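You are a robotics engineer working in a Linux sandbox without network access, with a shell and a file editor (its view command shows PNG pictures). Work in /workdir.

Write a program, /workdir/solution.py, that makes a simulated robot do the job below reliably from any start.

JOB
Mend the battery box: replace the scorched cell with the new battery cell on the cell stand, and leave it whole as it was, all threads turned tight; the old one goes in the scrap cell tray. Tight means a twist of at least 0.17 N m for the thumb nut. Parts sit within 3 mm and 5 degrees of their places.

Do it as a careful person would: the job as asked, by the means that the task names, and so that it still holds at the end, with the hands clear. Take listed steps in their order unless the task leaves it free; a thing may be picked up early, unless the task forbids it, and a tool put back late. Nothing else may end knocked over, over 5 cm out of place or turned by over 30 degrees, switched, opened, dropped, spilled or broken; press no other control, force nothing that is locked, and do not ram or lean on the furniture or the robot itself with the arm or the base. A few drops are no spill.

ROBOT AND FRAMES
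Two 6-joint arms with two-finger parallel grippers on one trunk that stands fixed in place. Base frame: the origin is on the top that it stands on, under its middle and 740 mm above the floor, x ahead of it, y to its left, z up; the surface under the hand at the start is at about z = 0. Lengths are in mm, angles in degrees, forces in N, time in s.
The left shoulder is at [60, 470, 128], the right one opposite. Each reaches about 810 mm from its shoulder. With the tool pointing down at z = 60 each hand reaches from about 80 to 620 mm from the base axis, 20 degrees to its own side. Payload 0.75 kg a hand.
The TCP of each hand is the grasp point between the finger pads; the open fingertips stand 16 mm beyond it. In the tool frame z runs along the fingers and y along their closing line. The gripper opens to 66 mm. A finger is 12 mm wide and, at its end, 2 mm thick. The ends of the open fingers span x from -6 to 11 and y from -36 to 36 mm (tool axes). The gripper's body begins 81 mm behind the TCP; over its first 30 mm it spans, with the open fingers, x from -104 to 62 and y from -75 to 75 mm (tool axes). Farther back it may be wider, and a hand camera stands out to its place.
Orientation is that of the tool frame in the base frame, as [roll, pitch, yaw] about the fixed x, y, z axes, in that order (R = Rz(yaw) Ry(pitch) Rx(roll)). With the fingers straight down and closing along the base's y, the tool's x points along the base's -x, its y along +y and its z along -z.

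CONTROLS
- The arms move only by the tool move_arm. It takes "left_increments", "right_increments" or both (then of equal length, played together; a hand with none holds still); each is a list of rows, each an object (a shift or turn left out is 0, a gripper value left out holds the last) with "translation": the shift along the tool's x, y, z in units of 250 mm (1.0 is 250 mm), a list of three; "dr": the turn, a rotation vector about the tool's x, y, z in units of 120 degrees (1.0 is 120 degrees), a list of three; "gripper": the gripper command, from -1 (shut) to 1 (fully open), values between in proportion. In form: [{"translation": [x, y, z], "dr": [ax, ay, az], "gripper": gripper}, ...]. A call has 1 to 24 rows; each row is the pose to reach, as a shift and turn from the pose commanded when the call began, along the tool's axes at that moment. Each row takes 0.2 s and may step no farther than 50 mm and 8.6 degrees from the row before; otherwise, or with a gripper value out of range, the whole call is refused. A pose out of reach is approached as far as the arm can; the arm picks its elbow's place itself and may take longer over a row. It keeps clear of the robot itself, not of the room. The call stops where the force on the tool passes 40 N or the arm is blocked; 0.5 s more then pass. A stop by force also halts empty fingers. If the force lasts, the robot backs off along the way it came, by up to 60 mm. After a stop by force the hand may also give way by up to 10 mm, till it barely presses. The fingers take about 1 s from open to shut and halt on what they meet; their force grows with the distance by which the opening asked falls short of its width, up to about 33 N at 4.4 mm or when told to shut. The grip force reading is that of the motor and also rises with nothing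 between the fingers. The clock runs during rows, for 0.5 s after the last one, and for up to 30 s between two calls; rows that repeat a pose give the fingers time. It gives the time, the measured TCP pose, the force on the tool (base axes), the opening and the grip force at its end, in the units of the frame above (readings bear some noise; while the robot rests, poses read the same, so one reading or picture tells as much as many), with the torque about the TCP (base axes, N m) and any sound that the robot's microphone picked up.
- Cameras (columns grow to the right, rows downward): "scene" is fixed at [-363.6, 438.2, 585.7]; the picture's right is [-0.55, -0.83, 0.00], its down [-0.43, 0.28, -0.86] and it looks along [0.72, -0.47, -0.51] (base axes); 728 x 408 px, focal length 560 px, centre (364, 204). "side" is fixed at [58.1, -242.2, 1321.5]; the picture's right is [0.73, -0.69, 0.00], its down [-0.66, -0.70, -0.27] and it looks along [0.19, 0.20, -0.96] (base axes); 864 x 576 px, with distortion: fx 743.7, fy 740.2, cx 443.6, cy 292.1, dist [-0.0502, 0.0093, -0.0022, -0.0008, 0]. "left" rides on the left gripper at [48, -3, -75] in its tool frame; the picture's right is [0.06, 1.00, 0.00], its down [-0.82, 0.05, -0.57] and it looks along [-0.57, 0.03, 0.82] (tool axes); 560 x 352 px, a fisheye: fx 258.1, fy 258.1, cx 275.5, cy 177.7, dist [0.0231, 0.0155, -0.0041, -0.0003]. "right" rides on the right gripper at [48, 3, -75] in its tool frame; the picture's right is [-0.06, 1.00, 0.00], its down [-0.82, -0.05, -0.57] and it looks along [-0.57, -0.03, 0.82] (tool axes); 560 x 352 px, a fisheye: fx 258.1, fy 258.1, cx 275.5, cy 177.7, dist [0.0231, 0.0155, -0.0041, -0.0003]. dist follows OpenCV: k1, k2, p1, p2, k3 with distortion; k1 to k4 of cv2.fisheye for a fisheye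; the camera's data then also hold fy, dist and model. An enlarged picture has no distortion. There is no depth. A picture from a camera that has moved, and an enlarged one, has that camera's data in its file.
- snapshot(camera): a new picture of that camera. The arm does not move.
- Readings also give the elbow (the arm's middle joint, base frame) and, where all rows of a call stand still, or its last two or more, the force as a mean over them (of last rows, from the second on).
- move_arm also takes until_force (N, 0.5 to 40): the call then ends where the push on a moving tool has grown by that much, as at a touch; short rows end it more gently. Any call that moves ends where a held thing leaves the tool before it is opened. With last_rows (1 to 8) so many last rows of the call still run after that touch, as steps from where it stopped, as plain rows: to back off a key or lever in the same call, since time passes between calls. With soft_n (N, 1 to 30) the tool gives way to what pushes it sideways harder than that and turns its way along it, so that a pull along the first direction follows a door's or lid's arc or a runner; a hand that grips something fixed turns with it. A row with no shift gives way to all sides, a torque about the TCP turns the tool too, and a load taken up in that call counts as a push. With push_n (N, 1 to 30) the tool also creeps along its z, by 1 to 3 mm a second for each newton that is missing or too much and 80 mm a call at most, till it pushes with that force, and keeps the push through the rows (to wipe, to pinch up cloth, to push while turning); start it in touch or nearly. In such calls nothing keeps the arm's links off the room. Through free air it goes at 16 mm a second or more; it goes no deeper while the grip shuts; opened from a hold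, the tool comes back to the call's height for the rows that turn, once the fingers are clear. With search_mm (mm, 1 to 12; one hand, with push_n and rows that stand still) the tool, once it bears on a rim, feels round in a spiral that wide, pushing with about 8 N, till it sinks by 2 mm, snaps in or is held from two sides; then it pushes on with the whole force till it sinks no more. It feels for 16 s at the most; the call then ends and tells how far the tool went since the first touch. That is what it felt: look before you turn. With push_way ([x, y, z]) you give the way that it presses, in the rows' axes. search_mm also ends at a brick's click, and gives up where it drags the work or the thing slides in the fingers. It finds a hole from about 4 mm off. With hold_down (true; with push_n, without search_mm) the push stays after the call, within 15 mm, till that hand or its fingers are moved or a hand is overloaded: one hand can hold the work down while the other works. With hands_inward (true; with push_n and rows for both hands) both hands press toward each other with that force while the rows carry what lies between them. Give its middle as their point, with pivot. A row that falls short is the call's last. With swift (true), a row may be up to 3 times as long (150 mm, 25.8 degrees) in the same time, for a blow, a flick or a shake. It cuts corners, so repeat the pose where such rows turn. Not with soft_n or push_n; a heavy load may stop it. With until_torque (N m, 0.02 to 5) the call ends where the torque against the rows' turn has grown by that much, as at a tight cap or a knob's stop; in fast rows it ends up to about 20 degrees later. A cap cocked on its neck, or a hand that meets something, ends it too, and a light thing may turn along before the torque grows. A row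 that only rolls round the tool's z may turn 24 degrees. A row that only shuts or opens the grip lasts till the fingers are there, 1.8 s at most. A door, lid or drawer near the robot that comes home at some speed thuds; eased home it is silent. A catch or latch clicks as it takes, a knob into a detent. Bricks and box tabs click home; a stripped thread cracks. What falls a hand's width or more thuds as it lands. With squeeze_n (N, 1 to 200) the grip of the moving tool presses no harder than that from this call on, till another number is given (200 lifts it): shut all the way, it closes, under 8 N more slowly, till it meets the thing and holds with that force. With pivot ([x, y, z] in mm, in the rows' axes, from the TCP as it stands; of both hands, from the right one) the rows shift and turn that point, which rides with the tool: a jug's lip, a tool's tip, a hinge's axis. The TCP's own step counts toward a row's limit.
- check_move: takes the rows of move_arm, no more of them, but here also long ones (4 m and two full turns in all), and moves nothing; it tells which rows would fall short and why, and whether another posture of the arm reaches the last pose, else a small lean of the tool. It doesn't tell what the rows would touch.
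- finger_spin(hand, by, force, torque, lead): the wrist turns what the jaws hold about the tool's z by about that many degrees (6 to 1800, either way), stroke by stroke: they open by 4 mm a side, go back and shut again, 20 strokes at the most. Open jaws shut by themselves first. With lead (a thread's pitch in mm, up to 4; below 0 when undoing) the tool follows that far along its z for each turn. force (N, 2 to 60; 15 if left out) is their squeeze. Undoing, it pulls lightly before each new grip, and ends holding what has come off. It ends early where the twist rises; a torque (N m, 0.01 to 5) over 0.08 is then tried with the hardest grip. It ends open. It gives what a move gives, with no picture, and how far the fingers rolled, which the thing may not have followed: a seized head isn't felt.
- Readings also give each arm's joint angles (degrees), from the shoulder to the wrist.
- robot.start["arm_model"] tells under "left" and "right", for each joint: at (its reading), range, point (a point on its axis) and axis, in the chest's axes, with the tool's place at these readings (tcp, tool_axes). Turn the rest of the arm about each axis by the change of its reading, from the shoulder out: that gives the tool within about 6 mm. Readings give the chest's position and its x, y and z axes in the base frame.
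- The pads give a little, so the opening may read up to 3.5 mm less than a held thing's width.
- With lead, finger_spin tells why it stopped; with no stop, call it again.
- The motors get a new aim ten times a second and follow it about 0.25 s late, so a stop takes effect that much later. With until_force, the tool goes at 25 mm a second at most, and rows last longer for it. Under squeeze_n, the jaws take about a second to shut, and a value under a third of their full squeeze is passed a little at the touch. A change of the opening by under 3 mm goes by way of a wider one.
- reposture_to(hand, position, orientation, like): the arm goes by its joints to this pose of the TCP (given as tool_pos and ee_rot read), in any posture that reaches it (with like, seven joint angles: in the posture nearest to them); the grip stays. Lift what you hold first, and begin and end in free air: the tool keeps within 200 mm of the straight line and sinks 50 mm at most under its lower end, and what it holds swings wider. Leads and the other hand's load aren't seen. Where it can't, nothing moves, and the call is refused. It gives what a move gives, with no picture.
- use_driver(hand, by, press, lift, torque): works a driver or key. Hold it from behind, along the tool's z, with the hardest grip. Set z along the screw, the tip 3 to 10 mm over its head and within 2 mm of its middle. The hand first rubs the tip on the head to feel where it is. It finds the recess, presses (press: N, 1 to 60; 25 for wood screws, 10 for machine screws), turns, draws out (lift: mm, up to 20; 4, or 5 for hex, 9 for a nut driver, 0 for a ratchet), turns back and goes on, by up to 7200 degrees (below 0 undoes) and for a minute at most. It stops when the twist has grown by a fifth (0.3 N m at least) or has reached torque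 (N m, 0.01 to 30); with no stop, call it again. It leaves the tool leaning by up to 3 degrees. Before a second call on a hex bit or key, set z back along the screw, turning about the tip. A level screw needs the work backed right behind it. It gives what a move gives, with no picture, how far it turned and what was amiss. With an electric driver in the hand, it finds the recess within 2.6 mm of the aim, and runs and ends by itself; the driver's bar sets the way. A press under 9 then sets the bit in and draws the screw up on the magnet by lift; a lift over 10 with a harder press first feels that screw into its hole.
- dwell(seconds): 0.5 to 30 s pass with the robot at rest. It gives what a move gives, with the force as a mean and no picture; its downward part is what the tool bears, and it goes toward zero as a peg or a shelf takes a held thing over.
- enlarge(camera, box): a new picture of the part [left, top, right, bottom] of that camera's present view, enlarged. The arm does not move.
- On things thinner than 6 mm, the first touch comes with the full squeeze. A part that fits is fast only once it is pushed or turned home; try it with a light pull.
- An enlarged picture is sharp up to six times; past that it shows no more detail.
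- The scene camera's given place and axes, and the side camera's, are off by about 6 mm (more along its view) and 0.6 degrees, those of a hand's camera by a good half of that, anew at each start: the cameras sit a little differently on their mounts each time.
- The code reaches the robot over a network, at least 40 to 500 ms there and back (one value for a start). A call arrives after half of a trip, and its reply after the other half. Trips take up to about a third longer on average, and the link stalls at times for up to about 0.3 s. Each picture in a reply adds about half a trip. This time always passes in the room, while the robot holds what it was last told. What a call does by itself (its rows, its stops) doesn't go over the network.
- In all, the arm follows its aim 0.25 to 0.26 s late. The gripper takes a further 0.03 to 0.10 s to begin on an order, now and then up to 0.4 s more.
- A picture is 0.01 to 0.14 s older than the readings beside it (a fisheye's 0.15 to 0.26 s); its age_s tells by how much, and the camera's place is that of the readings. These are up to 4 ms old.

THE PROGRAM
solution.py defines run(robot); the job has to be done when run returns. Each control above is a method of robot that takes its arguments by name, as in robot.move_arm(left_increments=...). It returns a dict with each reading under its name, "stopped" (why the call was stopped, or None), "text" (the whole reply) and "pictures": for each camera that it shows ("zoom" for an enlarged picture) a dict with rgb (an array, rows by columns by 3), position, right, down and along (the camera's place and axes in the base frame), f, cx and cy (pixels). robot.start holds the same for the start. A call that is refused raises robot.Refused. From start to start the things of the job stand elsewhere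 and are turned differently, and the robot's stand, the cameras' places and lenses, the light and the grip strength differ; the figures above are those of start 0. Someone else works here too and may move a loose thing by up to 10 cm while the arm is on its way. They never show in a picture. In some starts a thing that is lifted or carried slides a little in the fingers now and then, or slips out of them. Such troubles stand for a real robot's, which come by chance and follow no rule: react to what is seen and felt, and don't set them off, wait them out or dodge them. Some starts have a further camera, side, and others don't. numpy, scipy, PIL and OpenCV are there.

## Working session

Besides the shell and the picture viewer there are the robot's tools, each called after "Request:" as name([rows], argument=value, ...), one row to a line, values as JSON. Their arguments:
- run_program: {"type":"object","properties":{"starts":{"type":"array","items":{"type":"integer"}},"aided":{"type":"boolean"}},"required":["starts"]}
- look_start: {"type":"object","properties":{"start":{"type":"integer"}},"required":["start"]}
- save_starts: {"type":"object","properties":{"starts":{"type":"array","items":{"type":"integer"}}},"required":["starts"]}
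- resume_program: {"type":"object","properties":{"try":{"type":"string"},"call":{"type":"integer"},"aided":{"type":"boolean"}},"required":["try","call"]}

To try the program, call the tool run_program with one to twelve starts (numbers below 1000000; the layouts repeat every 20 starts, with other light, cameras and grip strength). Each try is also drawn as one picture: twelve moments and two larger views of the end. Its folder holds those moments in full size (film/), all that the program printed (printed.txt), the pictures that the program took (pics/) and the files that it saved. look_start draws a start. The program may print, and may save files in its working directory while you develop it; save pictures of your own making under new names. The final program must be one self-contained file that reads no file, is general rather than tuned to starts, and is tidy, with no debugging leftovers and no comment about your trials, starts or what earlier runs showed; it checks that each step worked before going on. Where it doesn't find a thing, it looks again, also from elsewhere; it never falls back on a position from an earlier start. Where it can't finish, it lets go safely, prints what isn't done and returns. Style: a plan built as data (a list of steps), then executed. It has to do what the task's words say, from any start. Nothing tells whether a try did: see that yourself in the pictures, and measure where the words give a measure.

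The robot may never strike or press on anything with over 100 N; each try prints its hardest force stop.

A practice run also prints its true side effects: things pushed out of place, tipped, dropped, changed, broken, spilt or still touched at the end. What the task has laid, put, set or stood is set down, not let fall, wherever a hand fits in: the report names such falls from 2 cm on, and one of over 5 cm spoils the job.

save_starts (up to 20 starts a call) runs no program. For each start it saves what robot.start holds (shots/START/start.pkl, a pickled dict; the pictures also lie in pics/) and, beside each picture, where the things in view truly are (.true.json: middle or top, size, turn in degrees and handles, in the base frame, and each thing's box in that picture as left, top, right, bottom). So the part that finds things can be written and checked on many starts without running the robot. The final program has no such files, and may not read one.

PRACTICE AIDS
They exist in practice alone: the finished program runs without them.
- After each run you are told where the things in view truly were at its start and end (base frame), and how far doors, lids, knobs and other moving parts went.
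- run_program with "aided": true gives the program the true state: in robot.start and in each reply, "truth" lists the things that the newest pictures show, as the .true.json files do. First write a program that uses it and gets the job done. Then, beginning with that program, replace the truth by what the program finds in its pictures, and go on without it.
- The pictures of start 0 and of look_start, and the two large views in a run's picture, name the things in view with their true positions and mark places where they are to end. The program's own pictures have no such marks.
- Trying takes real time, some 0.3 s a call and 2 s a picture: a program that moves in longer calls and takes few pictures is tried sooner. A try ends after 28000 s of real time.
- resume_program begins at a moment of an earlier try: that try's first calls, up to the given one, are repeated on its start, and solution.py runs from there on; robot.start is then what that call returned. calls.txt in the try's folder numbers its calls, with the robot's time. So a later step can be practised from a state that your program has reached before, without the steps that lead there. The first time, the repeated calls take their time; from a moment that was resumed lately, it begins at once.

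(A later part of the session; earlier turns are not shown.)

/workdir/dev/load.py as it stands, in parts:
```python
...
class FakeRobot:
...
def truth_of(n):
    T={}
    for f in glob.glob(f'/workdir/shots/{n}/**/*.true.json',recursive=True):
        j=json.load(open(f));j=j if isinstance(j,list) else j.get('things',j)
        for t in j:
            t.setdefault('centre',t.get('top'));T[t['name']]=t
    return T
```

```bash
cd /workdir && cat dev/x_resume.py; echo ------; cat dev/x1.py; echo ------; cat dev/x6.py; echo -----; cat dev/x7.py; echo -----; cat dev/load.py; echo ----; cat dev/t18.py; echo ----; cat dev/show.py; echo ----; cat dev/mos.py
```

```text
def run(robot):
    robot.start.update(robot.dwell(seconds=.5));robot.start['pictures']={c:robot.snapshot(camera=c)['pictures'][c] for c in('left','right','scene')}
    w=W(robot)
    for h,a in w.A.items():
        a.errors[:]=CAL[h][0];a.mount=np.array(CAL[h][1]);s=ARM_SIGMA*.02;s[PLAY]=ARM_SIGMA[PLAY];w.b.reset(a,np.diag(s**2))
    try: go(w,robot)
    finally: w.save()
home=lambda a:pointing_down([280,-380*a.side,280],50*a.side)
def tr(robot,names,cam='scene'):
    return {t['name'].split()[-1]:(t['centre'],t['yaw'],t['tilt']) for t in robot.snapshot(camera=cam)['truth'] if any(n in t['name'] for n in names)}
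------
def run(robot):
    w=W(robot)
    try: go(w,robot)
    finally: w.save()
def go(w,robot):
    c=[np.array(t['centre']) for t in robot.start['truth'] if t['name']=='battery hood'][0]
    box=Thing('box',FIXTURE+lifted(HOOD,0,0,24)+lifted(NUT,0,66,101.15)+lifted(NUT,0,-66,101.15),flat(c[0],c[1],0),w.b,[.01]*6)
    home=lambda a:pointing_down([280,-380*a.side,280],50*a.side)
    for a in w.A.values(): a.move(home(a))
    for k,a in enumerate(w.A.values()):
        sd=a.side;h=a.name
        w.calib(a,box)
        G=box.T@pointing_down([0,-66*sd,121],90*sd)
        a.move(raised(G,20),opening=40);w.look(a,box)
        a.move(G,pace=8);w.look(a,box)
        for i in range(3):
            a.move(G,pace=8);e=untwist(inv(G)@a.tool);print('err',e)
            if norm(e[:2])<.6:break
        row=lambda ang,g=None:dict({'dr':[0,0,ang/120]},**({} if g is None else {'gripper':g/33-1}))
        mv=lambda rows,**kw:a.call('move_arm',**{h+'_increments':rows},**kw)
        mv([row(24*i,34) for i in range(1,6)])
        def nut(): return [(t['centre'],t['yaw'],t['tilt'],t['foot_top_z']) for t in robot.snapshot(camera=h)['truth'] if 'nut' in t['name'] and (t['centre'][1]-c[1])*sd<0][0]
        zs=[]
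        for i in range(16):
            if i==0:
                mv([row(0,0)])
                for j in range(6):
                    r=mv([row(-5)]);print(a.q[5],w.rd[h+'_moment'],a.opening,w.rd[h+'_finger_force'],nut())
                mv([row(0,34),row(15),row(30)])
            r=mv([row(0,0)]+[row(-24*j) for j in range(1,11)]+[row(-240),row(-240,34)]+[row(-240+24*j) for j in range(1,11)])
            n=nut();zs.append(n[0][2])
            print(extra(r),a.opening,(inv(G)@a.tool)[:3,3],w.rd[h+'_wrist_force'],n)
            if i%3==2:mv([{'translation':[0,0,-2/250]}])
            if len(zs)>4 and zs[-1]<=zs[-4]:break
        mv([row(-24*i,34) for i in range(1,6)]);a.forget_command();w.pic(a,[[25,25,10],[-25,-25,10]],'spin');a.grip(0)
        a.move(raised(a.tool,25),pace=8)
        w.truth(h);w.zoom('scene',c+[0,-66*sd,50],50)
        assert [t for t in robot.snapshot(camera=h)['truth'] if 'hood' in t['name']][0]['centre'][2]<65
        P=pointing_down([c[0]+90,c[1]-sd*230,19.5],90*sd)
        a.move(at_height(P,150),raised(P,20));w.pic(a,[[25,25,10],[-25,-25,10]],'held');a.move(P,pace=6);a.grip(45);a.move(raised(P,25),pace=10);w.pic(a,[[25,25,30],[-25,-25,30]],'down')
        a.move(at_height(P,200),home(a))
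        box.shapes=box.shapes[:-3]
    a=w.A['right'];G=box.T@pointing_down([0,0,100],90)
    a.move(raised(G,70),opening=66);w.look(a,box);a.move(G,pace=10);w.look(a,box);a.move(G);a.grip(0);print(a.opening)
    w.zoom('scene',c+[0,0,30],100)
    r=a.move(raised(G,105),pace=8);print(extra(r),w.rd['right_wrist_force']);w.pic(a,[[60,45,10],[-80,-45,10]],'hood held')
    a.move(raised(G,105)@pose([220,0,0]));w.zoom('scene',c+[0,0,0],100);w.truth()
    a=w.A['left']
    for d,hd,ln in(([0,40,150],-90,0),([-40,30,150],-20,0),([0,130,130],-90,25),([-50,90,110],-50,20)):
        a.move(box.T@pointing_down(d,hd,ln),opening=66);w.pic(a,apply(inv(a.tool)@box.T,[[x,y,z] for x in(-20,20) for y in(-78,78) for z in(30,110)]),'inside',margin=1.05)
    w.truth('left')
------
def go(w,robot):
    c=np.array([209.3,-39.6,0.]);B=flat(c[0],c[1],0);a=w.A['right']
    def stages(G,hs,tag):
        out=[]
        for h in hs:
            g=raised(G,h);r=a.move(g,pace=3);e=a.tool[:3,3]-g[:3,3];F=w.rd['right_wrist_force'][2]
            out.append('%g:(%.1f %.1f %.1f|%.0f)'%(h,*e,F))
            if F>9 or r['stopped']:break
        print(tag,' '.join(out),extra(r));return F<=9
    def views(T,z0,z1,tag,poses,Y=78):
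        for d,hd,ln in poses:
            a.move(T@pointing_down(d,hd,ln),opening=66);w.pic(a,apply(inv(a.tool)@T,[[x,y,z] for x in(-20,20) for y in(-Y,Y) for z in(z0,z1)]),tag,margin=1.05)
    a.move(raised(a.tool,30))
    for name,y,zg,z0,top,px in(('bar',3.5,99.5,80,111,335),('spacer',3.5,87,68,111,120),('scorched',-20,81,12,24,None)):
        if name!='bar': views(B,40,110,name,[([0,-35,140],90,0),([-35,-25,145],20,0),([-70,0,140],0,10)])
        G=B@pointing_down([0,y,zg],90);a.move(at_height(G,140),opening=42);stages(G,[20,12,6,0],'to');w.pic(a,[[45,30,10],[-80,-30,10]],'pre');a.grip(0);print(name,a.opening)
        G=a.tool;L=top-z0
        st=lambda:print('     ',tr(robot,(name,'carrier'),'scene'))
        stages(G,list(range(4,L+16,7)),'up');st();w.pic(a,[[45,30,10],[-80,-30,10]],'held')
        for dx,dy in () if name=="bar" else ((0,0),(2,0),(0,2)) if px else ((0,0),(1.5,0),(0,1.5),(-3,0)):
            g=pose((dx,dy,0))@G;a.move(raised(g,L+22))
            ok=stages(g,[L+14,L+8,L+3,L-2,L-6],f'in {dx} {dy}');st();w.pic(a,[[45,30,10],[-80,-30,10]],f'in {dx} {dy}')
            if ok and dx+dy==0: stages(G,list(range(L-12,0,-6))+[0,-2],'seat');st()
            z=a.tool[2,3]-G[2,3];stages(G,list(np.round(np.arange(z+4,L+12,7))),'up')
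        st()
        if px:
            P=pointing_down([px,-90,zg-z0],90);a.move(at_height(G,zg-z0+125),at_height(P,zg-z0+125),raised(P,20));stages(P,[12,6,1,-2],'put');a.grip(44);a.move(raised(P,50));w.pic(a,[[45,30,60],[-80,-30,60]],'down');a.move(raised(P,90));w.pic(a,[[80,30,100],[-80,-30,100]],'down');a.move(at_height(P,145))
    a.move(at_height(G,165));w.pic(a,[[35,30,10],[-30,-30,10]],'held')
    P=pointing_down([65,-130,69],90);a.move(at_height(G,190),at_height(P,190),raised(P,20));stages(P,[12,6,1,-2],'put');a.grip(44);a.move(raised(P,40));w.pic(a,[[35,30,40],[-30,-30,40]],'down');a.move(at_height(P,145))
    views(B@pose([0,-23,0]),20,80,'gap',[([0,38,135],90,0),([0,45,110],90,0),([0,15,135],90,0),([20,0,135],0,0),([40,0,110],0,0)],y=35)
    w.zoom('scene',c+[0,0,55],90)
-----
def go(w,robot):
    c=np.array([210,-40,0.]);B=flat(c[0],c[1],0);a=w.A['right'];h='right'
    def nut(): return [{k:v for k,v in t.items() if k not in('box','size','name')} for t in robot.snapshot(camera=h)['truth'] if 'nut' in t['name'] and t['centre'][1]<-40]
    def stages(G,hs,tag):
        out=[]
        for h in hs:
            g=raised(G,h);r=a.move(g,pace=3);e=a.tool[:3,3]-g[:3,3];F=w.rd['right_wrist_force'][2]
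            out.append('%g:(%.1f %.1f %.1f|%.0f)'%(h,*e,F))
            if F>9 or r['stopped']:break
        print(tag,' '.join(out),extra(r));return F<=9
    print(a.tool[:3,3],nut(),tr(robot,('hood','carrier')))
    N=Thing('nut',NUT,inv(pointing_down([0,0,13.8],90)),w.b,[2,1,2,.5,2,.01]);N.holder=a;w.look(a,N)
    Hd=Thing('hood',HOOD+[Round(4.25,77.15,y=66),Round(4.25,77.15,y=-66)],raised(B,24),w.b,[1,1,.2,.2,.2,.5]);w.look(a,Hd);print(Hd.T[:3,3],N.T[:3,3])
    G=pose(apply(Hd.T,[0,-66,107.2-24]))@inv(N.T)
    for dx,dy in ((3,0),(-2.2,0),(0,-1.6),(1.2,0),(0,0)):
        g=pose((dx,dy,0))@G;a.move(raised(g,24));stages(g,[17,11,7,2,-2],f'in {dx} {dy}');print('   ',nut());w.pic(a,[[25,25,10],[-25,-25,10]],f'in {dx} {dy}')
        if a.tool[2,3]-G[2,3]<1.2:break
    w.zoom('scene',c+[0,-66,108],25)
    row=lambda ang,g=None:dict({'dr':[0,0,ang/120]},**({} if g is None else {'gripper':g/33-1}))
    mv=lambda rows,**kw:a.call('move_arm',**{h+'_increments':rows},**kw)
    st=lambda r:print(extra(r),'q6 %.1f'%a.q[5],a.opening,w.rd[h+'_finger_force'],a.tool[:3,3]-G[:3,3],w.rd[h+'_wrist_force'],w.rd[h+'_moment'],nut())
    a.move(G);st(mv([row(24*j) for j in range(1,6)]))
    for i in range(14):
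        mv([row(0,34)]+[dict(row(-24*j),translation=[0,0,.4/250*(i>2)]) for j in range(1,11)]+[dict(row(-240,0),translation=[0,0,.4/250*(i>2)])],squeeze_n=12)
        q=a.q[5];r=mv([row(24*j) for j in range(1,11)],**({'until_torque':.1} if i>4 else {}));st(r)
        if a.q[5]-q<230:break
    w.zoom('scene',c+[0,-66,108],25)
    for sq in (12,20,200):
        d=-60-a.q[5];mv([row(0,34)]+[row(d*j/10) for j in range(1,11)]+[row(d,0)],squeeze_n=sq)
        for s in (1,1,1,1,2,2,4,4,8,16): st(mv([row(s)]*3))
    st(mv([row(0,40)]));a.forget_command();a.move(raised(a.tool,40))
-----
import glob,pickle,numpy as np
np.set_printoptions(precision=2,suppress=True,linewidth=190)
for _f in sorted(glob.glob('/workdir/dev/src/*.py')): exec(compile(open(_f).read(),_f,'exec'))
class FakeRobot:
    def __init__(s,n): s.start=pickle.load(open(f'/workdir/shots/{n}/start.pkl','rb'))
def fake_arm(n=10,h='right'):
    r=FakeRobot(n);return Arm(r,h,Belief(),dict(r.start))
import json
def truth_of(n):
    T={}
    for f in glob.glob(f'/workdir/shots/{n}/**/*.true.json',recursive=True):
        j=json.load(open(f));j=j if isinstance(j,list) else j.get('things',j)
        for t in j:
            t.setdefault('centre',t.get('top'));T[t['name']]=t
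    return T
----
from load import *
import time
from mos import mosaic
ims=[]
for n in range(20):
    s=FakeRobot(n).start;T=truth_of(n);c=np.array(T['battery hood']['centre'])
    for cams in(['scene'],['scene','side']):
        V=[View(s['pictures'][k]) for k in cams];t=time.time()
        R=search(BOX,V,(260,0),340,count=3);o=f'{n} {time.time()-t:.1f}s'
        for sc,P in R:
            f=Fit(V[0],BOX.shapes,inv(V[0].T)@P,np.diag(np.square([9,9,3,.5,.5,6])),step=4);Q=V[0].T@f.T
            o+=f' | {sc:.2f} {np.round(P[:2,3]-c[:2])} {yaw_of(P):.0f} fit {f.support:.2f}'+(f' {np.round(Q[:3,3]-[*c[:2],0])} {yaw_of(Q):.1f}' if P is R[0][1] else '')
        print(o)
    if n in(0,1,7,2):
        v=View(s['pictures']['scene']);im=v.rgb[:,:,::-1].copy()
        for p in lattice(range(-300,51,50),[0],range(0,501,50)):cv2.circle(im,tuple(v.pixels(apply(inv(v.T),p)).round().astype(int)),2,(0,0,255) if p[0] and p[2]%100==0 else(0,255,255),-1)
        ims.append(im)
mosaic(ims,2,728)
----
import sys,pickle,glob,cv2,numpy as np
from mos import mosaic
a=sys.argv[1].split('/');d=glob.glob(f'/workdir/runs/{int(a[0]):03d}_*'+('start'+a[1] if len(a)>1 else ''))[0]
L=pickle.load(open(d+'/log.pkl','rb'));I=list(range(len(L)));sel=sys.argv[2]
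I=eval(f'I[{sel}]') if ':' in sel else [int(i) for i in sel.split(',')]
ims=[]
for i in I:
    e=L[i];im=e['rgb'][:,:,::-1].copy()
    if len(sys.argv)<6:
        cv2.drawContours(im,cv2.findContours(e['free'],cv2.RETR_LIST,cv2.CHAIN_APPROX_NONE)[0],-1,(255,128,0))
        for uv,c in zip(e['fits'],[(0,0,255),(255,0,255),(0,255,255),(255,255,0)]*4):
            uv=np.round(uv).astype(int);im[uv[:,1],uv[:,0]]=c
    ims.append(im)
mosaic(ims,int(sys.argv[3]) if len(sys.argv)>3 else 3,int(sys.argv[4]) if len(sys.argv)>4 else 560,labels=[f"{i} {L[i]['h']} {L[i]['tag']}" for i in I])
----
import sys,cv2,numpy as np,pickle,glob
def mosaic(ims,cols=3,w=560,out='/workdir/v/a.png',labels=None):
    L=[]
    for k,i in enumerate(ims):
        j=cv2.resize(i,(w,int(round(w*i.shape[0]/i.shape[1]))),interpolation=cv2.INTER_AREA if w<i.shape[1] else cv2.INTER_CUBIC)
        if labels: 
            cv2.putText(j,str(labels[k]),(3,14),0,0.45,(0,0,0),3);cv2.putText(j,str(labels[k]),(3,14),0,0.45,(0,255,255),1)
        L.append(j)
    H=max(i.shape[0] for i in L);L=[np.pad(i,((0,H-i.shape[0]),(0,0),(0,0))) for i in L]
    while len(L)%cols:L.append(np.zeros_like(L[0]))
    cv2.imwrite(out,np.vstack([np.hstack(L[i:i+cols]) for i in range(0,len(L),cols)]))
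if __name__=='__main__':
    a=sys.argv[1].split('/');d=glob.glob(f'/workdir/runs/{int(a[0]):03d}_*'+('start'+a[1] if len(a)>1 else ''))[0]
    fs=sorted(f for f in glob.glob(d+'/pics/*.png') if '/000_' not in f)
    sel=sys.argv[2] if len(sys.argv)>2 else ':'
    fs=eval(f'fs[{sel}]') if ':' in sel else [fs[int(i)] for i in sel.split(',')]
    mosaic([cv2.imread(f) for f in fs],int(sys.argv[3]) if len(sys.argv)>3 else 3,int(sys.argv[4]) if len(sys.argv)>4 else 560,labels=[f.split('/')[-1][:-4] for f in fs])
```

View /workdir/start0/pics/000_scene.png

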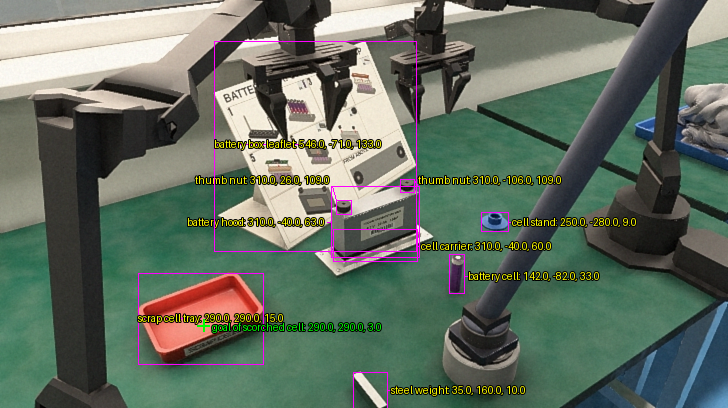

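View /workdir/start0/pics/000_side.png

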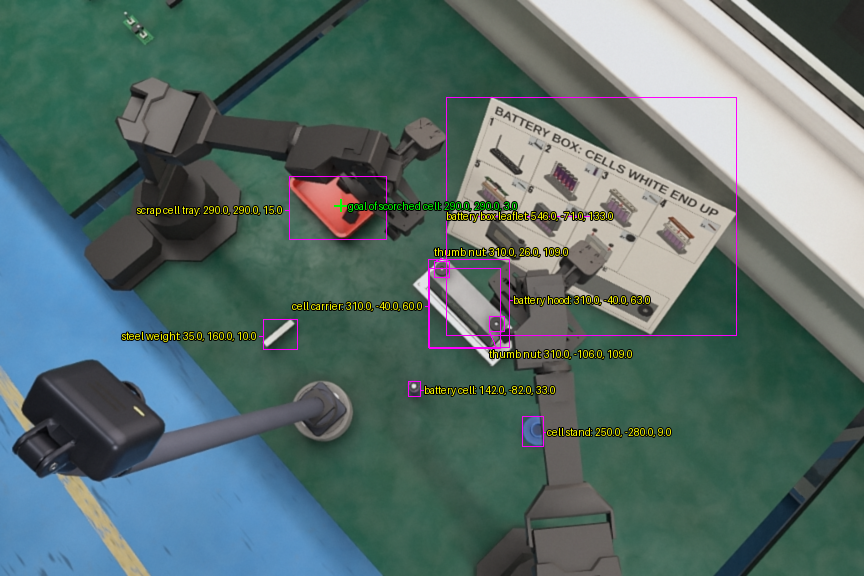

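```bash
cd /workdir/dev && python3 -c "
from load import *
for n in range(20):
    T=truth_of(n);print(n,{k:v for k,v in T['battery cell'].items() if k not in ('box','name','size')}, T['battery hood']['yaw'],T['battery hood']['centre'], T['scrap cell tray'].get('yaw'))
print(list(FakeRobot(0).start.keys()))
print(FakeRobot(0).start['text'][:1500])
print({k:(v if k!='rgb' else v.shape) for k,v in FakeRobot(0).start['pictures']['left'].items()})
"; python3 show.py 14 : 6 300 raw
```

```text
0 {'centre': [142.0, -82.0, 33.0], 'yaw': 170.0, 'tilt': 0, 'foot_top_z': [0.0, 65.0]} -90.0 [310.0, -40.0, 63.0] -90.0
1 {'centre': [180.0, -132.0, 33.0], 'yaw': -143.0, 'tilt': 0, 'foot_top_z': [0.0, 65.0]} -90.0 [260.0, -40.0, 63.0] -90.0
2 {'centre': [178.0, -207.0, 33.0], 'yaw': -66.0, 'tilt': 0, 'foot_top_z': [0.0, 65.0]} -90.0 [310.0, 10.0, 63.0] -90.0
3 {'centre': [268.0, -173.0, 33.0], 'yaw': 84.0, 'tilt': 0, 'foot_top_z': [0.0, 65.0]} -90.0 [210.0, -40.0, 63.0] -90.0
4 {'centre': [227.0, -236.0, 33.0], 'yaw': -121.0, 'tilt': 0, 'foot_top_z': [0.0, 65.0]} -90.0 [160.0, -90.0, 63.0] -90.0
5 {'centre': [115.0, -69.0, 33.0], 'yaw': -177.0, 'tilt': 0, 'foot_top_z': [0.0, 65.0]} -90.0 [210.0, -90.0, 63.0] -90.0
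6 {'centre': [219.0, -232.0, 33.0], 'yaw': 147.0, 'tilt': 0, 'foot_top_z': [0.0, 65.0]} -90.0 [210.0, -90.0, 63.0] -90.0
7 {'centre': [53.0, -131.0, 33.0], 'yaw': 78.0, 'tilt': 0, 'foot_top_z': [0.0, 65.0]} -90.0 [160.0, -90.0, 63.0] -90.0
8 {'centre': [233.0, -103.0, 33.0], 'yaw': 39.0, 'tilt': 0, 'foot_top_z': [0.0, 65.0]} -90.0 [110.0, -40.0, 63.0] -90.0
9 {'centre': [335.0, -53.0, 33.0], 'yaw': 150.0, 'tilt': 0, 'foot_top_z': [0.0, 65.0]} -90.0 [210.0, -90.0, 63.0] -90.0
10 {'centre': [155.0, -224.0, 33.0], 'yaw': 30.0, 'tilt': 0, 'foot_top_z': [0.0, 65.0]} -90.0 [210.0, -40.0, 63.0] -90.0
11 {'centre': [78.0, -137.0, 33.0], 'yaw': -86.0, 'tilt': 0, 'foot_top_z': [0.0, 65.0]} -90.0 [210.0, -90.0, 63.0] -90.0
12 {'centre': [339.0, -268.0, 33.0], 'yaw': -19.0, 'tilt': 0, 'foot_top_z': [0.0, 65.0]} -90.0 [310.0, -90.0, 63.0] -90.0
13 {'centre': [88.0, -163.0, 33.0], 'yaw': 5.0, 'tilt': 0, 'foot_top_z': [0.0, 65.0]} -90.0 [210.0, -90.0, 63.0] -90.0
14 {'centre': [289.0, -27.0, 33.0], 'yaw': -6.0, 'tilt': 0, 'foot_top_z': [0.0, 65.0]} -90.0 [160.0, -40.0, 63.0] -90.0
15 {'centre': [133.0, -38.0, 33.0], 'yaw': -88.0, 'tilt': 0, 'foot_top_z': [0.0, 65.0]} -90.0 [310.0, -40.0, 63.0] -90.0
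16 {'centre': [57.0, -166.0, 33.0], 'yaw': 122.0, 'tilt': 0, 'foot_top_z': [0.0, 65.0]} -90.0 [210.0, -90.0, 63.0] -90.0
17 {'centre': [55.0, -125.0, 33.0], 'yaw': -149.0, 'tilt': 0, 'foot_top_z': [0.0, 65.0]} -90.0 [210.0, -90.0, 63.0] -90.0
18 {'centre': [180.0, -148.0, 33.0], 'yaw': 8.0, 'tilt': 0, 'foot_top_z': [0.0, 65.0]} -90.0 [210.0, 10.0, 63.0] -94.0
19 {'centre': [180.0, -323.0, 33.0], 'yaw': 27.0, 'tilt': 0, 'foot_top_z': [0.0, 65.0]} -90.0 [310.0, -90.0, 63.0] -90.0
['stopped', 'text', 't', 'left_tool_pos', 'left_ee_rot', 'left_wrist_force', 'left_moment', 'left_grip_width', 'left_finger_force', 'left_joint angles', 'left_elbow', 'right_tool_pos', 'right_ee_rot', 'right_wrist_force', 'right_moment', 'right_grip_width', 'right_finger_force', 'right_joint angles', 'right_elbow', 'chest position', 'chest axes', 'pictures', 'arm_model']
t: 0.0
left_tool_pos: [267.3, 111.0, 290.4]
left_ee_rot: [178.9, -0.6, 179.7]
left_wrist_force: [0.4, -1.3, -0.6]
left_moment: [-0.04, 0.0, -0.03]
left_grip_width: 66.1
left_finger_force: 0.0
left_joint angles: [60.0, 14.3, 0.0, 59.1, 0.0, 107.9, 59.7]
left_elbow: [126.0, 355.9, 403.9]
right_tool_pos: [314.6, -158.7, 242.8]
right_ee_rot: [-179.1, -0.8, -179.6]
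right_wrist_force: [0.4, 0.3, -0.4]
right_moment: [0.02, 0.0, 0.06]
right_grip_width: 66.1
right_finger_force: 0.1
right_joint angles: [50.7, 9.4, 0.0, 75.2, 0.1, 96.6, 50.3]
right_elbow: [128.0, -387.0, 413.9]
chest position: [0.1, 0.0, 128.0]
chest axes: [[1.0, 0.0004, 0.0], [-0.0004, 1.0, 0.0], [0.0, 0.0, 1.0]]
{'position': array([219.6, 107. , 365.2]), 'right': array([-0.06,  1.  ,  0.02]), 'down': array([0.82, 0.03, 0.57]), 'along': array([ 0.56,  0.05, -0.82]), 'f': 258.1, 'cx': 275.5, 'cy': 177.7, 'fy': 258.1, 'dist': array([ 0.02,  0.02, -0.  , -0.  ]), 'model': 'fisheye', 'age_s': 0.191, 'rgb': (352, 560, 3)}
```

View /workdir/v/a.png

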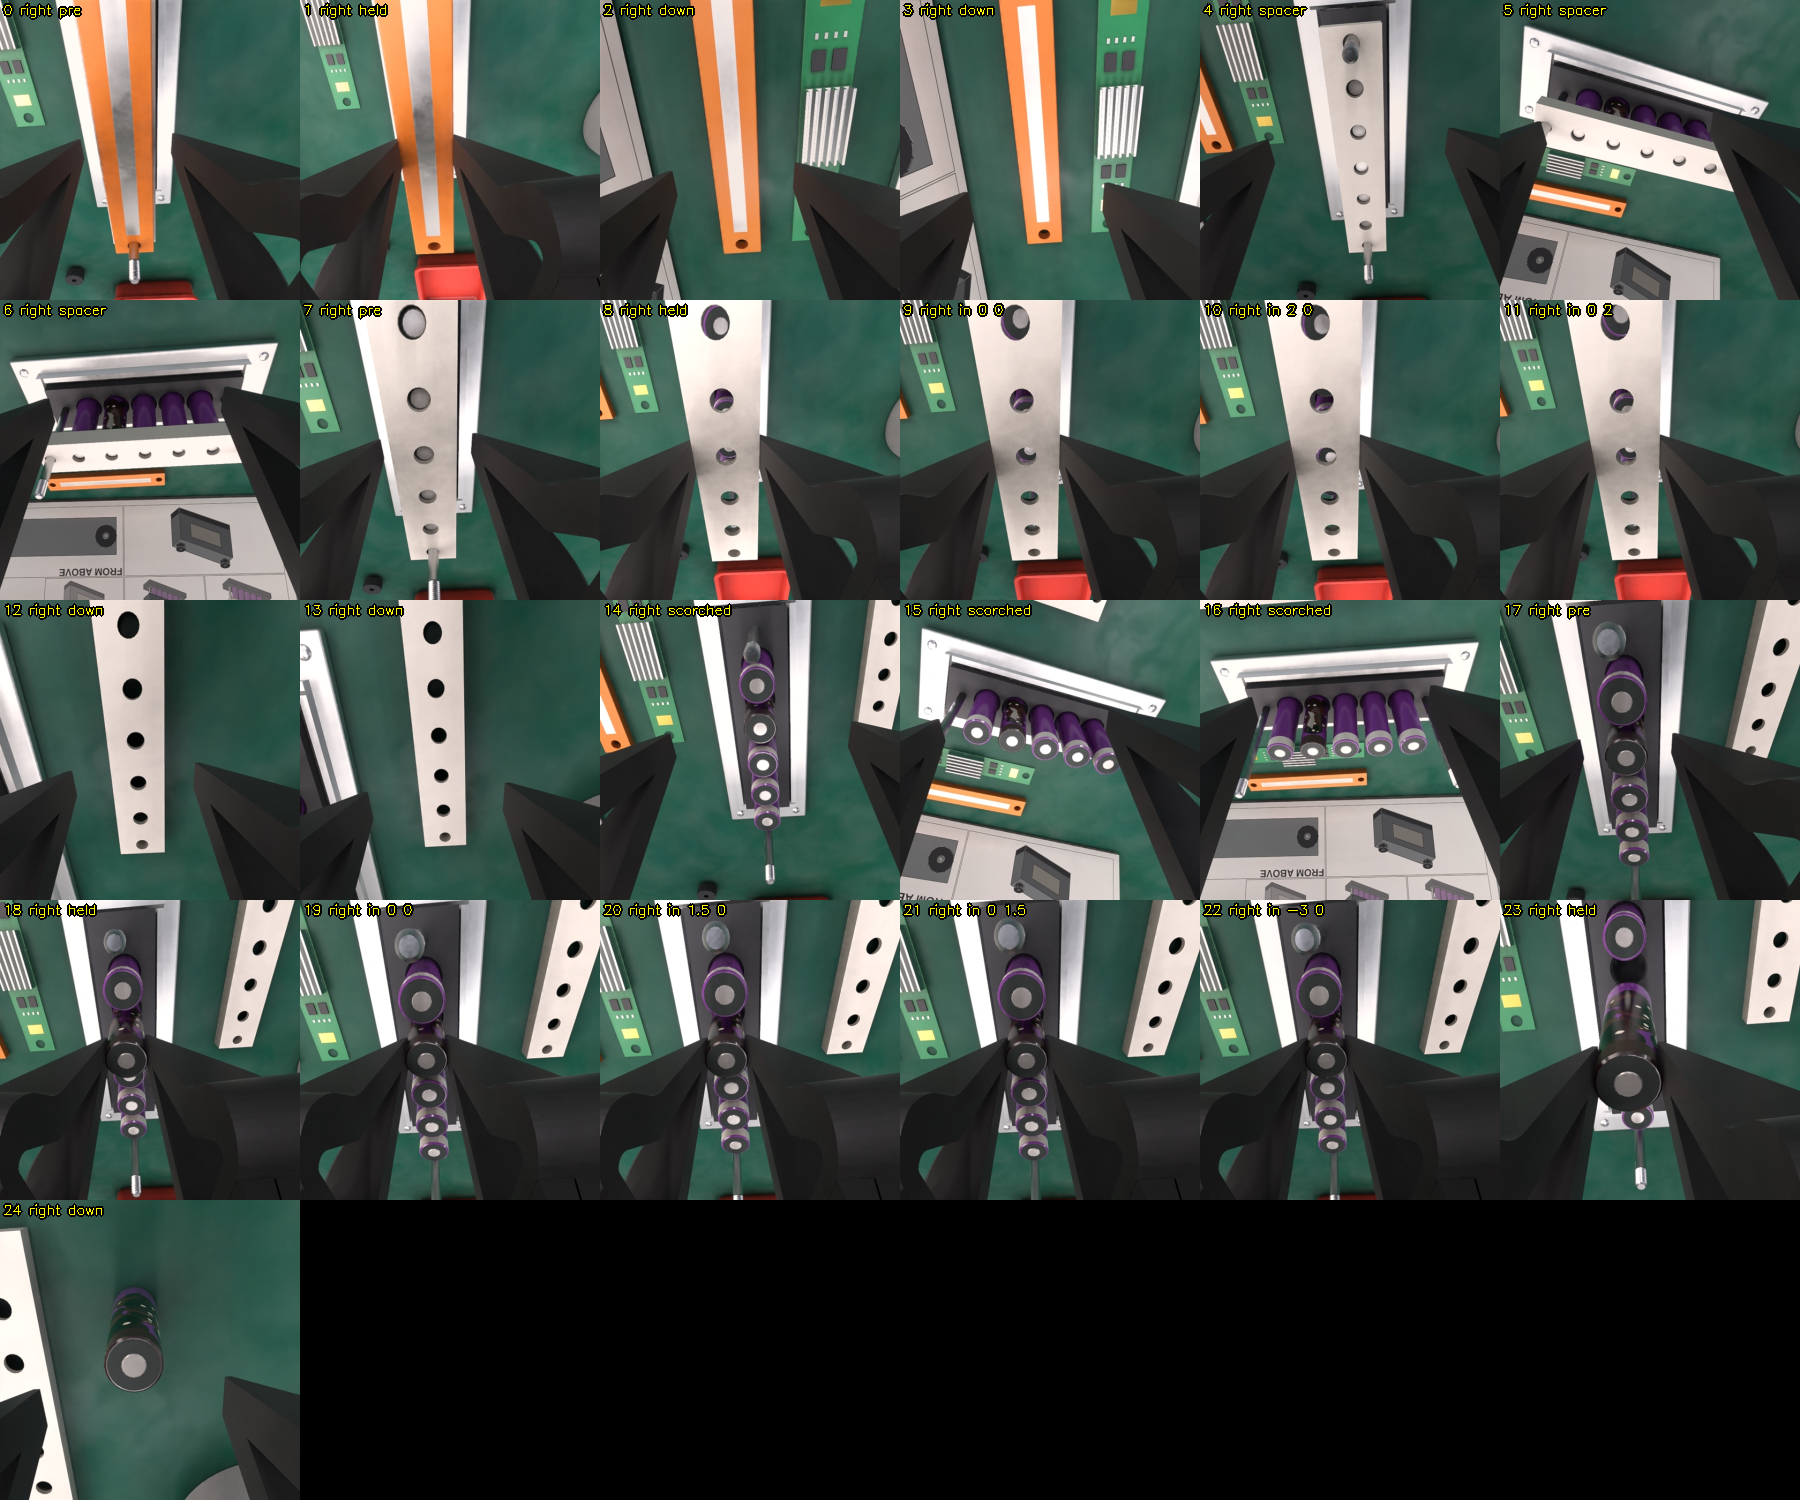

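```bash
cd /workdir && cut -c1-330 runs/016_start10/printed.txt | sed "s/'foot_top_z'/z/; s/'centre'/c/; s/, 'tilt'/ t/" | sed -E "s/\(\['t: ([0-9.]+)'[^]]*\]/\1/" | cut -c1-250 | head -60; echo; cut -c1-250 runs/010_start10/printed.txt | head -12
```

```text
[ 209.71 -107.02  150.95] [{c: [210.0, -106.0, 139.0], 'yaw': -94.0 t: 0, z: [131.0, 146.0]}] {'hood': ([210.0, -41.0, 63.0], -90.0, 0), 'carrier': ([210.0, -41.0, 60.0], -90.0, 0)}
0 right nut sup 0.70 81 [ 0.1   0.97 -6.31  0.12 -0.23  0.  ] [2.   1.   2.   0.5  2.   0.01] 0.22s
1 right hood sup 0.85 284 [-0.18 -0.71 -0.15 -0.03  0.1   0.09] [1.4  1.44 1.04 0.27 0.25 0.52] 0.06s
[209.99 -40.38  24.  ] [-0.95 -0.1  20.07]
in 3 0 17:(0.5 0.3 3.3|4) 11:(0.3 -0.2 -1.2|2) 7:(0.1 -0.4 -0.1|3) 2:(0.2 -0.5 1.5|11) 134.7, None)
    [{c: [213.0, -107.0, 118.0], 'yaw': -94.0 t: 0, z: [111.0, 126.0]}]
in -2.2 0 17:(-0.4 -0.2 1.1|3) 11:(0.0 0.2 -1.2|3) 7:(-0.2 0.3 -0.5|1) 2:(-0.7 -0.4 1.4|10) 141.1, None)
    [{c: [207.0, -107.0, 118.0], 'yaw': -94.0 t: 0, z: [111.0, 126.0]}]
in 0 -1.6 17:(0.0 0.1 0.6|3) 11:(-0.3 -0.8 -0.5|3) 7:(-0.2 1.0 -0.5|4) 2:(-0.1 1.1 -0.4|2) -2:(0.1 1.4 1.7|8) 149.1, None)
    [{c: [210.0, -107.0, 114.0], 'yaw': -94.0 t: 0, z: [107.0, 122.0]}]
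152.6, None) q6 94.3 22.9 33.0 [-0.45  1.64 -0.54] [-0.3, 0.2, 0.9] [0.02, 0.14, 0.12] [{c: [211.0, -107.0, 114.0], 'yaw': 146.0 t: 0, z: [107.0, 122.0]}]
160.3, None) q6 95.0 23.2 10.3 [ 0.32  0.96 -1.4 ] [0.9, 0.6, 1.9] [-0.05, 0.06, 0.11] [{c: [210.0, -107.0, 114.0], 'yaw': -93.0 t: 0, z: [106.0, 121.0]}]
167.8, None) q6 94.6 23.2 10.5 [ 0.13  1.12 -1.83] [1.6, 3.6, -0.2] [-0.01, 0.12, 0.09] [{c: [210.0, -106.0, 113.0], 'yaw': 27.0 t: 0, z: [105.0, 121.0]}]
175.7, None) q6 94.5 23.4 9.7 [-0.14  1.02 -2.04] [-0.1, -2.0, 0.3] [0.18, 0.03, 0.13] [{c: [210.0, -106.0, 112.0], 'yaw': 148.0 t: 0, z: [105.0, 120.0]}]
183.2, None) q6 94.7 23.4 10.0 [ 0.21  1.   -2.38] [-0.6, -0.8, -0.6] [0.17, 0.02, 0.1] [{c: [210.0, -107.0, 112.0], 'yaw': -91.0 t: 0, z: [104.0, 119.0]}]
190.7, None) q6 94.4 23.4 9.7 [ 0.25  0.9  -3.03] [1.0, 2.2, 0.4] [0.18, 0.01, 0.13] [{c: [210.0, -107.0, 111.0], 'yaw': 31.0 t: 0, z: [103.0, 118.0]}]
199.4, None) q6 94.5 23.4 9.4 [-0.22  1.14 -3.5 ] [-0.9, -0.3, -0.2] [0.02, 0.09, 0.16] [{c: [210.0, -107.0, 110.0], 'yaw': 152.0 t: 0, z: [103.0, 118.0]}]
208.2, None) q6 94.6 23.2 9.7 [-0.36  1.27 -4.01] [1.9, 4.2, 1.1] [-0.06, -0.01, 0.15] [{c: [210.0, -107.0, 110.0], 'yaw': -87.0 t: 0, z: [102.0, 117.0]}]
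217.0, None) q6 94.7 23.2 9.7 [-0.28  1.27 -4.54] [1.8, 1.3, -0.7] [0.03, 0.04, 0.13] [{c: [210.0, -107.0, 109.0], 'yaw': 34.0 t: 0, z: [101.0, 117.0]}]
225.9, 'stopped in row 10 (right hand): the torque grew by the amount asked; the commanded pose is now the measured one') q6 64.1 17.3 8.5 [-5.79  1.29 -3.94] [-0.8, -0.7, 2.7] [0.21, -0.08, -0.23] [{'centre
232.8, None) q6 -59.7 23.4 9.6 [-2.83  2.01 -3.7 ] [-1.0, -3.7, 0.6] [0.23, -0.15, 0.22] [{c: [208.0, -107.0, 109.0], 'yaw': -116.0 t: 1, z: [101.0, 117.0]}]
234.4, None) q6 -59.4 23.4 9.5 [-2.83  2.01 -3.78] [2.5, 4.2, 0.6] [-0.09, -0.04, 0.24] [{c: [208.0, -106.0, 109.0], 'yaw': -116.0 t: 1, z: [101.0, 117.0]}]
236.0, None) q6 -58.0 23.4 10.1 [-2.51  2.04 -3.74] [0.5, 1.4, -0.7] [-0.1, -0.05, 0.16] [{c: [208.0, -106.0, 109.0], 'yaw': -116.0 t: 1, z: [101.0, 117.0]}]
237.6, None) q6 -57.2 23.4 9.7 [-2.52  2.1  -3.82] [2.2, 3.7, 1.2] [-0.12, -0.01, 0.24] [{c: [208.0, -106.0, 109.0], 'yaw': -116.0 t: 1, z: [101.0, 117.0]}]
239.7, None) q6 -55.1 23.4 9.4 [-2.36  2.09 -3.88] [2.7, 4.7, 3.1] [-0.12, -0.02, 0.08] [{c: [208.0, -106.0, 109.0], 'yaw': -116.0 t: 1, z: [101.0, 116.0]}]
241.9, None) q6 -53.0 23.2 9.8 [-2.3   1.9  -3.91] [2.6, 4.0, 1.3] [-0.1, -0.04, 0.17] [{c: [208.0, -106.0, 109.0], 'yaw': -116.0 t: 1, z: [101.0, 117.0]}]
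244.0, None) q6 -49.1 23.0 10.1 [-2.18  1.71 -3.88] [-0.3, -3.0, 0.1] [0.19, -0.24, 0.16] [{c: [208.0, -106.0, 109.0], 'yaw': -116.0 t: 1, z: [101.0, 116.0]}]
246.2, None) q6 -44.9 22.9 9.5 [-1.99  1.95 -3.88] [2.4, 3.2, 1.0] [-0.08, -0.06, 0.12] [{c: [208.0, -106.0, 109.0], 'yaw': -117.0 t: 1, z: [101.0, 116.0]}]
247.8, None) q6 -37.4 23.0 10.6 [-2.31  2.2  -3.75] [-1.1, -2.5, -0.5] [0.2, -0.15, 0.25] [{c: [208.0, -106.0, 109.0], 'yaw': -117.0 t: 1, z: [101.0, 117.0]}]
249.3, None) q6 -21.1 23.2 10.6 [-1.87  0.98 -3.53] [0.7, -0.4, -0.4] [0.05, -0.14, 0.24] [{c: [208.0, -106.0, 109.0], 'yaw': -117.0 t: 1, z: [101.0, 117.0]}]
255.2, None) q6 -59.0 23.0 17.9 [-2.57  2.21 -3.64] [1.6, 3.4, 0.0] [-0.04, 0.13, 0.21] [{c: [208.0, -107.0, 109.0], 'yaw': -117.0 t: 1, z: [101.0, 116.0]}]
256.8, None) q6 -58.0 23.0 17.6 [-2.47  2.3  -3.59] [-0.3, -1.9, 0.0] [0.27, -0.09, 0.23] [{c: [208.0, -106.0, 109.0], 'yaw': -117.0 t: 1, z: [101.0, 116.0]}]
258.4, None) q6 -57.4 23.0 18.2 [-2.11  2.22 -3.73] [4.0, 8.9, 3.2] [-0.13, -0.04, 0.24] [{c: [209.0, -106.0, 109.0], 'yaw': -117.0 t: 0, z: [101.0, 116.0]}]
260.0, None) q6 -56.1 23.0 17.4 [-2.11  2.15 -3.74] [1.8, 2.2, -0.1] [0.13, -0.26, 0.25] [{c: [209.0, -106.0, 109.0], 'yaw': -118.0 t: 0, z: [101.0, 116.0]}]
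261.6, None) q6 -54.0 23.0 18.0 [-2.06  1.91 -3.65] [-0.4, -2.4, -0.3] [0.29, -0.14, 0.26] [{c: [209.0, -106.0, 109.0], 'yaw': -118.0 t: 1, z: [101.0, 116.0]}]
263.3, None) q6 -52.2 23.0 17.5 [-1.48  2.34 -3.81] [3.9, 6.3, 1.1] [-0.14, -0.03, 0.24] [{c: [209.0, -106.0, 109.0], 'yaw': -118.0 t: 0, z: [101.0, 116.0]}]
265.4, None) q6 -48.0 22.9 20.3 [-1.76  1.67 -3.76] [0.1, -2.3, 0.0] [0.23, -0.26, 0.27] [{c: [209.0, -106.0, 109.0], 'yaw': -118.0 t: 0, z: [101.0, 116.0]}]
267.0, None) q6 -43.9 22.7 18.9 [-1.78  1.51 -3.78] [3.8, 4.3, 2.5] [-0.12, 0.05, 0.2] [{c: [208.0, -106.0, 109.0], 'yaw': -118.0 t: 1, z: [101.0, 116.0]}]
268.6, None) q6 -36.0 22.5 19.1 [-1.72  1.12 -3.79] [-0.6, -3.6, -4.5] [0.23, -0.19, 0.36] [{c: [208.0, -106.0, 109.0], 'yaw': -121.0 t: 1, z: [101.0, 116.0]}]
270.2, None) q6 -19.9 22.7 19.1 [-0.86 -0.69 -3.58] [0.8, -2.7, 0.4] [0.08, -0.08, 0.23] [{c: [209.0, -106.0, 109.0], 'yaw': -123.0 t: 0, z: [101.0, 116.0]}]
275.7, None) q6 -59.3 22.5 32.7 [-1.7   0.55 -4.01] [1.0, 1.1, 1.7] [-0.08, 0.01, 0.2] [{c: [207.0, -106.0, 109.0], 'yaw': -123.0 t: 1, z: [101.0, 117.0]}]
277.3, None) q6 -58.3 22.5 33.3 [-1.8   0.53 -3.88] [0.6, -1.4, 0.4] [0.11, 0.12, 0.42] [{c: [207.0, -106.0, 109.0], 'yaw': -124.0 t: 1, z: [101.0, 117.0]}]
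279.0, None) q6 -57.5 22.5 33.0 [-1.77  0.58 -4.01] [1.6, -0.1, 0.1] [0.04, -0.03, 0.41] [{c: [207.0, -106.0, 109.0], 'yaw': -125.0 t: 1, z: [101.0, 117.0]}]
280.6, None) q6 -56.6 22.5 32.7 [-1.8   0.53 -3.88] [2.6, 3.0, 1.7] [0.02, -0.04, 0.46] [{c: [207.0, -106.0, 109.0], 'yaw': -126.0 t: 1, z: [101.0, 117.0]}]
282.2, None) q6 -54.7 22.5 33.5 [-1.75  0.63 -3.9 ] [1.4, -1.1, 0.1] [0.13, -0.02, 0.48] [{c: [207.0, -106.0, 109.0], 'yaw': -128.0 t: 1, z: [101.0, 117.0]}]
283.8, None) q6 -52.6 22.5 33.1 [-1.83  0.64 -3.91] [0.9, -0.4, -0.2] [0.05, -0.09, 0.48] [{c: [208.0, -106.0, 109.0], 'yaw': -130.0 t: 1, z: [101.0, 117.0]}]
285.5, None) q6 -48.6 22.7 33.0 [-1.41  0.28 -3.89] [-1.3, -4.5, -0.8] [0.22, 0.01, 0.45] [{c: [208.0, -106.0, 109.0], 'yaw': -132.0 t: 1, z: [101.0, 117.0]}]
287.1, None) q6 -44.8 22.7 33.3 [-1.21 -0.35 -3.92] [0.3, -1.5, 1.2] [-0.02, -0.01, 0.48] [{c: [208.0, -106.0, 109.0], 'yaw': -133.0 t: 1, z: [101.0, 117.0]}]
288.7, None) q6 -36.4 22.1 33.1 [-0.35 -1.61 -3.96] [3.0, 0.4, 1.6] [0.08, 0.18, 0.42] [{c: [209.0, -105.0, 109.0], 'yaw': -133.0 t: 0, z: [101.0, 116.0]}]
290.3, None) q6 -20.7 21.4 33.0 [-0.44 -3.94 -3.98] [1.7, -0.8, 3.3] [0.03, -0.12, 0.57] [{c: [210.0, -105.0, 109.0], 'yaw': -137.0 t: 0, z: [101.0, 116.0]}]
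292.2, None) q6 -20.4 40.3 0.1 [-1.48 -4.22 -3.84] [-0.9, -0.8, 0.1] [0.03, -0.08, -0.07] [{c: [209.0, -106.0, 109.0], 'yaw': -137.0 t: 0, z: [101.0, 116.0]}]

grip (['t: 365.4'], None) [ 0.44  2.34 96.39] 23.0 32.8 [3.8, 8.3, 0.4] {'spacer': ([209.0, -40.0, 74.0], -90.0, 1), 'bar': ([210.0, -40.0, 84.0], -90.0, 1), 'carrier': ([209.0, -39.0, 60.0], -90.0, 0)}
up (['t: 367.4'], None) [ 0.34  2.05 96.55] 23.0 32.6 [0.4, -0.6, -4.8] {'spacer': ([208.0, -40.0, 74.0], -90.0, 2), 'bar': ([210.0, -40.0, 85.0], -90.0, 1), 'carrier': ([209.0, -40.0, 60.0], -90.0, 0)}
up (['t: 369.0'], None) [ 0.11  1.18 97.08] 23.0 33.0 [1.0, 0.3, -6.8] {'spacer': ([208.0, -41.0, 74.0], -90.0, 2), 'bar': ([210.0, -41.0, 85.0], -90.0, 1), 'carrier': ([209.0, -41.0, 60.0], -90.0, 0)}
up (['t: 370.6'], None) [-0.34  1.   98.02] 23.0 32.9 [0.0, -0.7, -8.1] {'spacer': ([208.0, -41.0, 75.0], -90.0, 4), 'bar': ([210.0, -41.0, 86.0], -90.0, 1), 'carrier': ([209.0, -41.0, 60.0], -90.0, 1)}
down (['t: 372.8'], None) [ 0.51  1.8  97.92] 23.0 33.4 [3.5, 6.9, -0.2] {'spacer': ([209.0, -40.0, 75.0], -90.0, 5), 'bar': ([210.0, -40.0, 86.0], -90.0, 1), 'carrier': ([209.0, -39.0, 60.0], -90.0, 0)}
open (['t: 375.2'], None) [ 0.45  2.63 97.87] 40.0 0.0 [0.8, 2.8, 0.8] {'spacer': ([209.0, -40.0, 74.0], -90.0, 0), 'bar': ([210.0, -40.0, 84.0], -90.0, 0), 'carrier': ([209.0, -39.0, 60.0], -90.0, 0)}
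raise (['t: 376.8'], None) [-0.98  1.93 98.28] 40.0 0.0 [1.3, 3.5, -0.7] {'spacer': ([209.0, -40.0, 74.0], -90.0, 0), 'bar': ([210.0, -40.0, 84.0], -90.0, 0), 'carrier': ([209.0, -39.0, 60.0], -90.0, 0)}
grip (['t: 378.4'], None) [-0.82  2.33 98.53] 22.9 33.1 [1.4, 2.4, -0.2] {'spacer': ([209.0, -40.0, 74.0], -90.0, 0), 'bar': ([209.0, -40.0, 84.0], -90.0, 0), 'carrier': ([209.0, -39.0, 60.0], -90.0, 0)}
up (['t: 380.3'], None) [-1.08  1.63 99.06] 22.9 32.8 [0.0, -1.2, -3.6] {'spacer': ([209.0, -40.0, 74.0], -90.0, 0), 'bar': ([209.0, -40.0, 85.0], -90.0, 0), 'carrier': ([209.0, -39.0, 60.0], -90.0, 0)}
up (['t: 381.9'], None) [ -1.07   1.81 101.8 ] 22.9 33.4 [-1.9, -1.4, -3.3] {'spacer': ([209.0, -40.0, 74.0], -90.0, 0), 'bar': ([209.0, -40.0, 87.0], -90.0, 0), 'carrier': ([209.0, -40.0, 60.0], -90.0, 0)}
up (['t: 383.5'], None) [ -0.98   1.66 104.11] 22.9 33.1 [-0.2, -0.7, -3.9] {'spacer': ([209.0, -40.0, 74.0], -90.0, 0), 'bar': ([209.0, -40.0, 90.0], -90.0, 0), 'carrier': ([209.0, -40.0, 60.0], -90.0, 0)}
```

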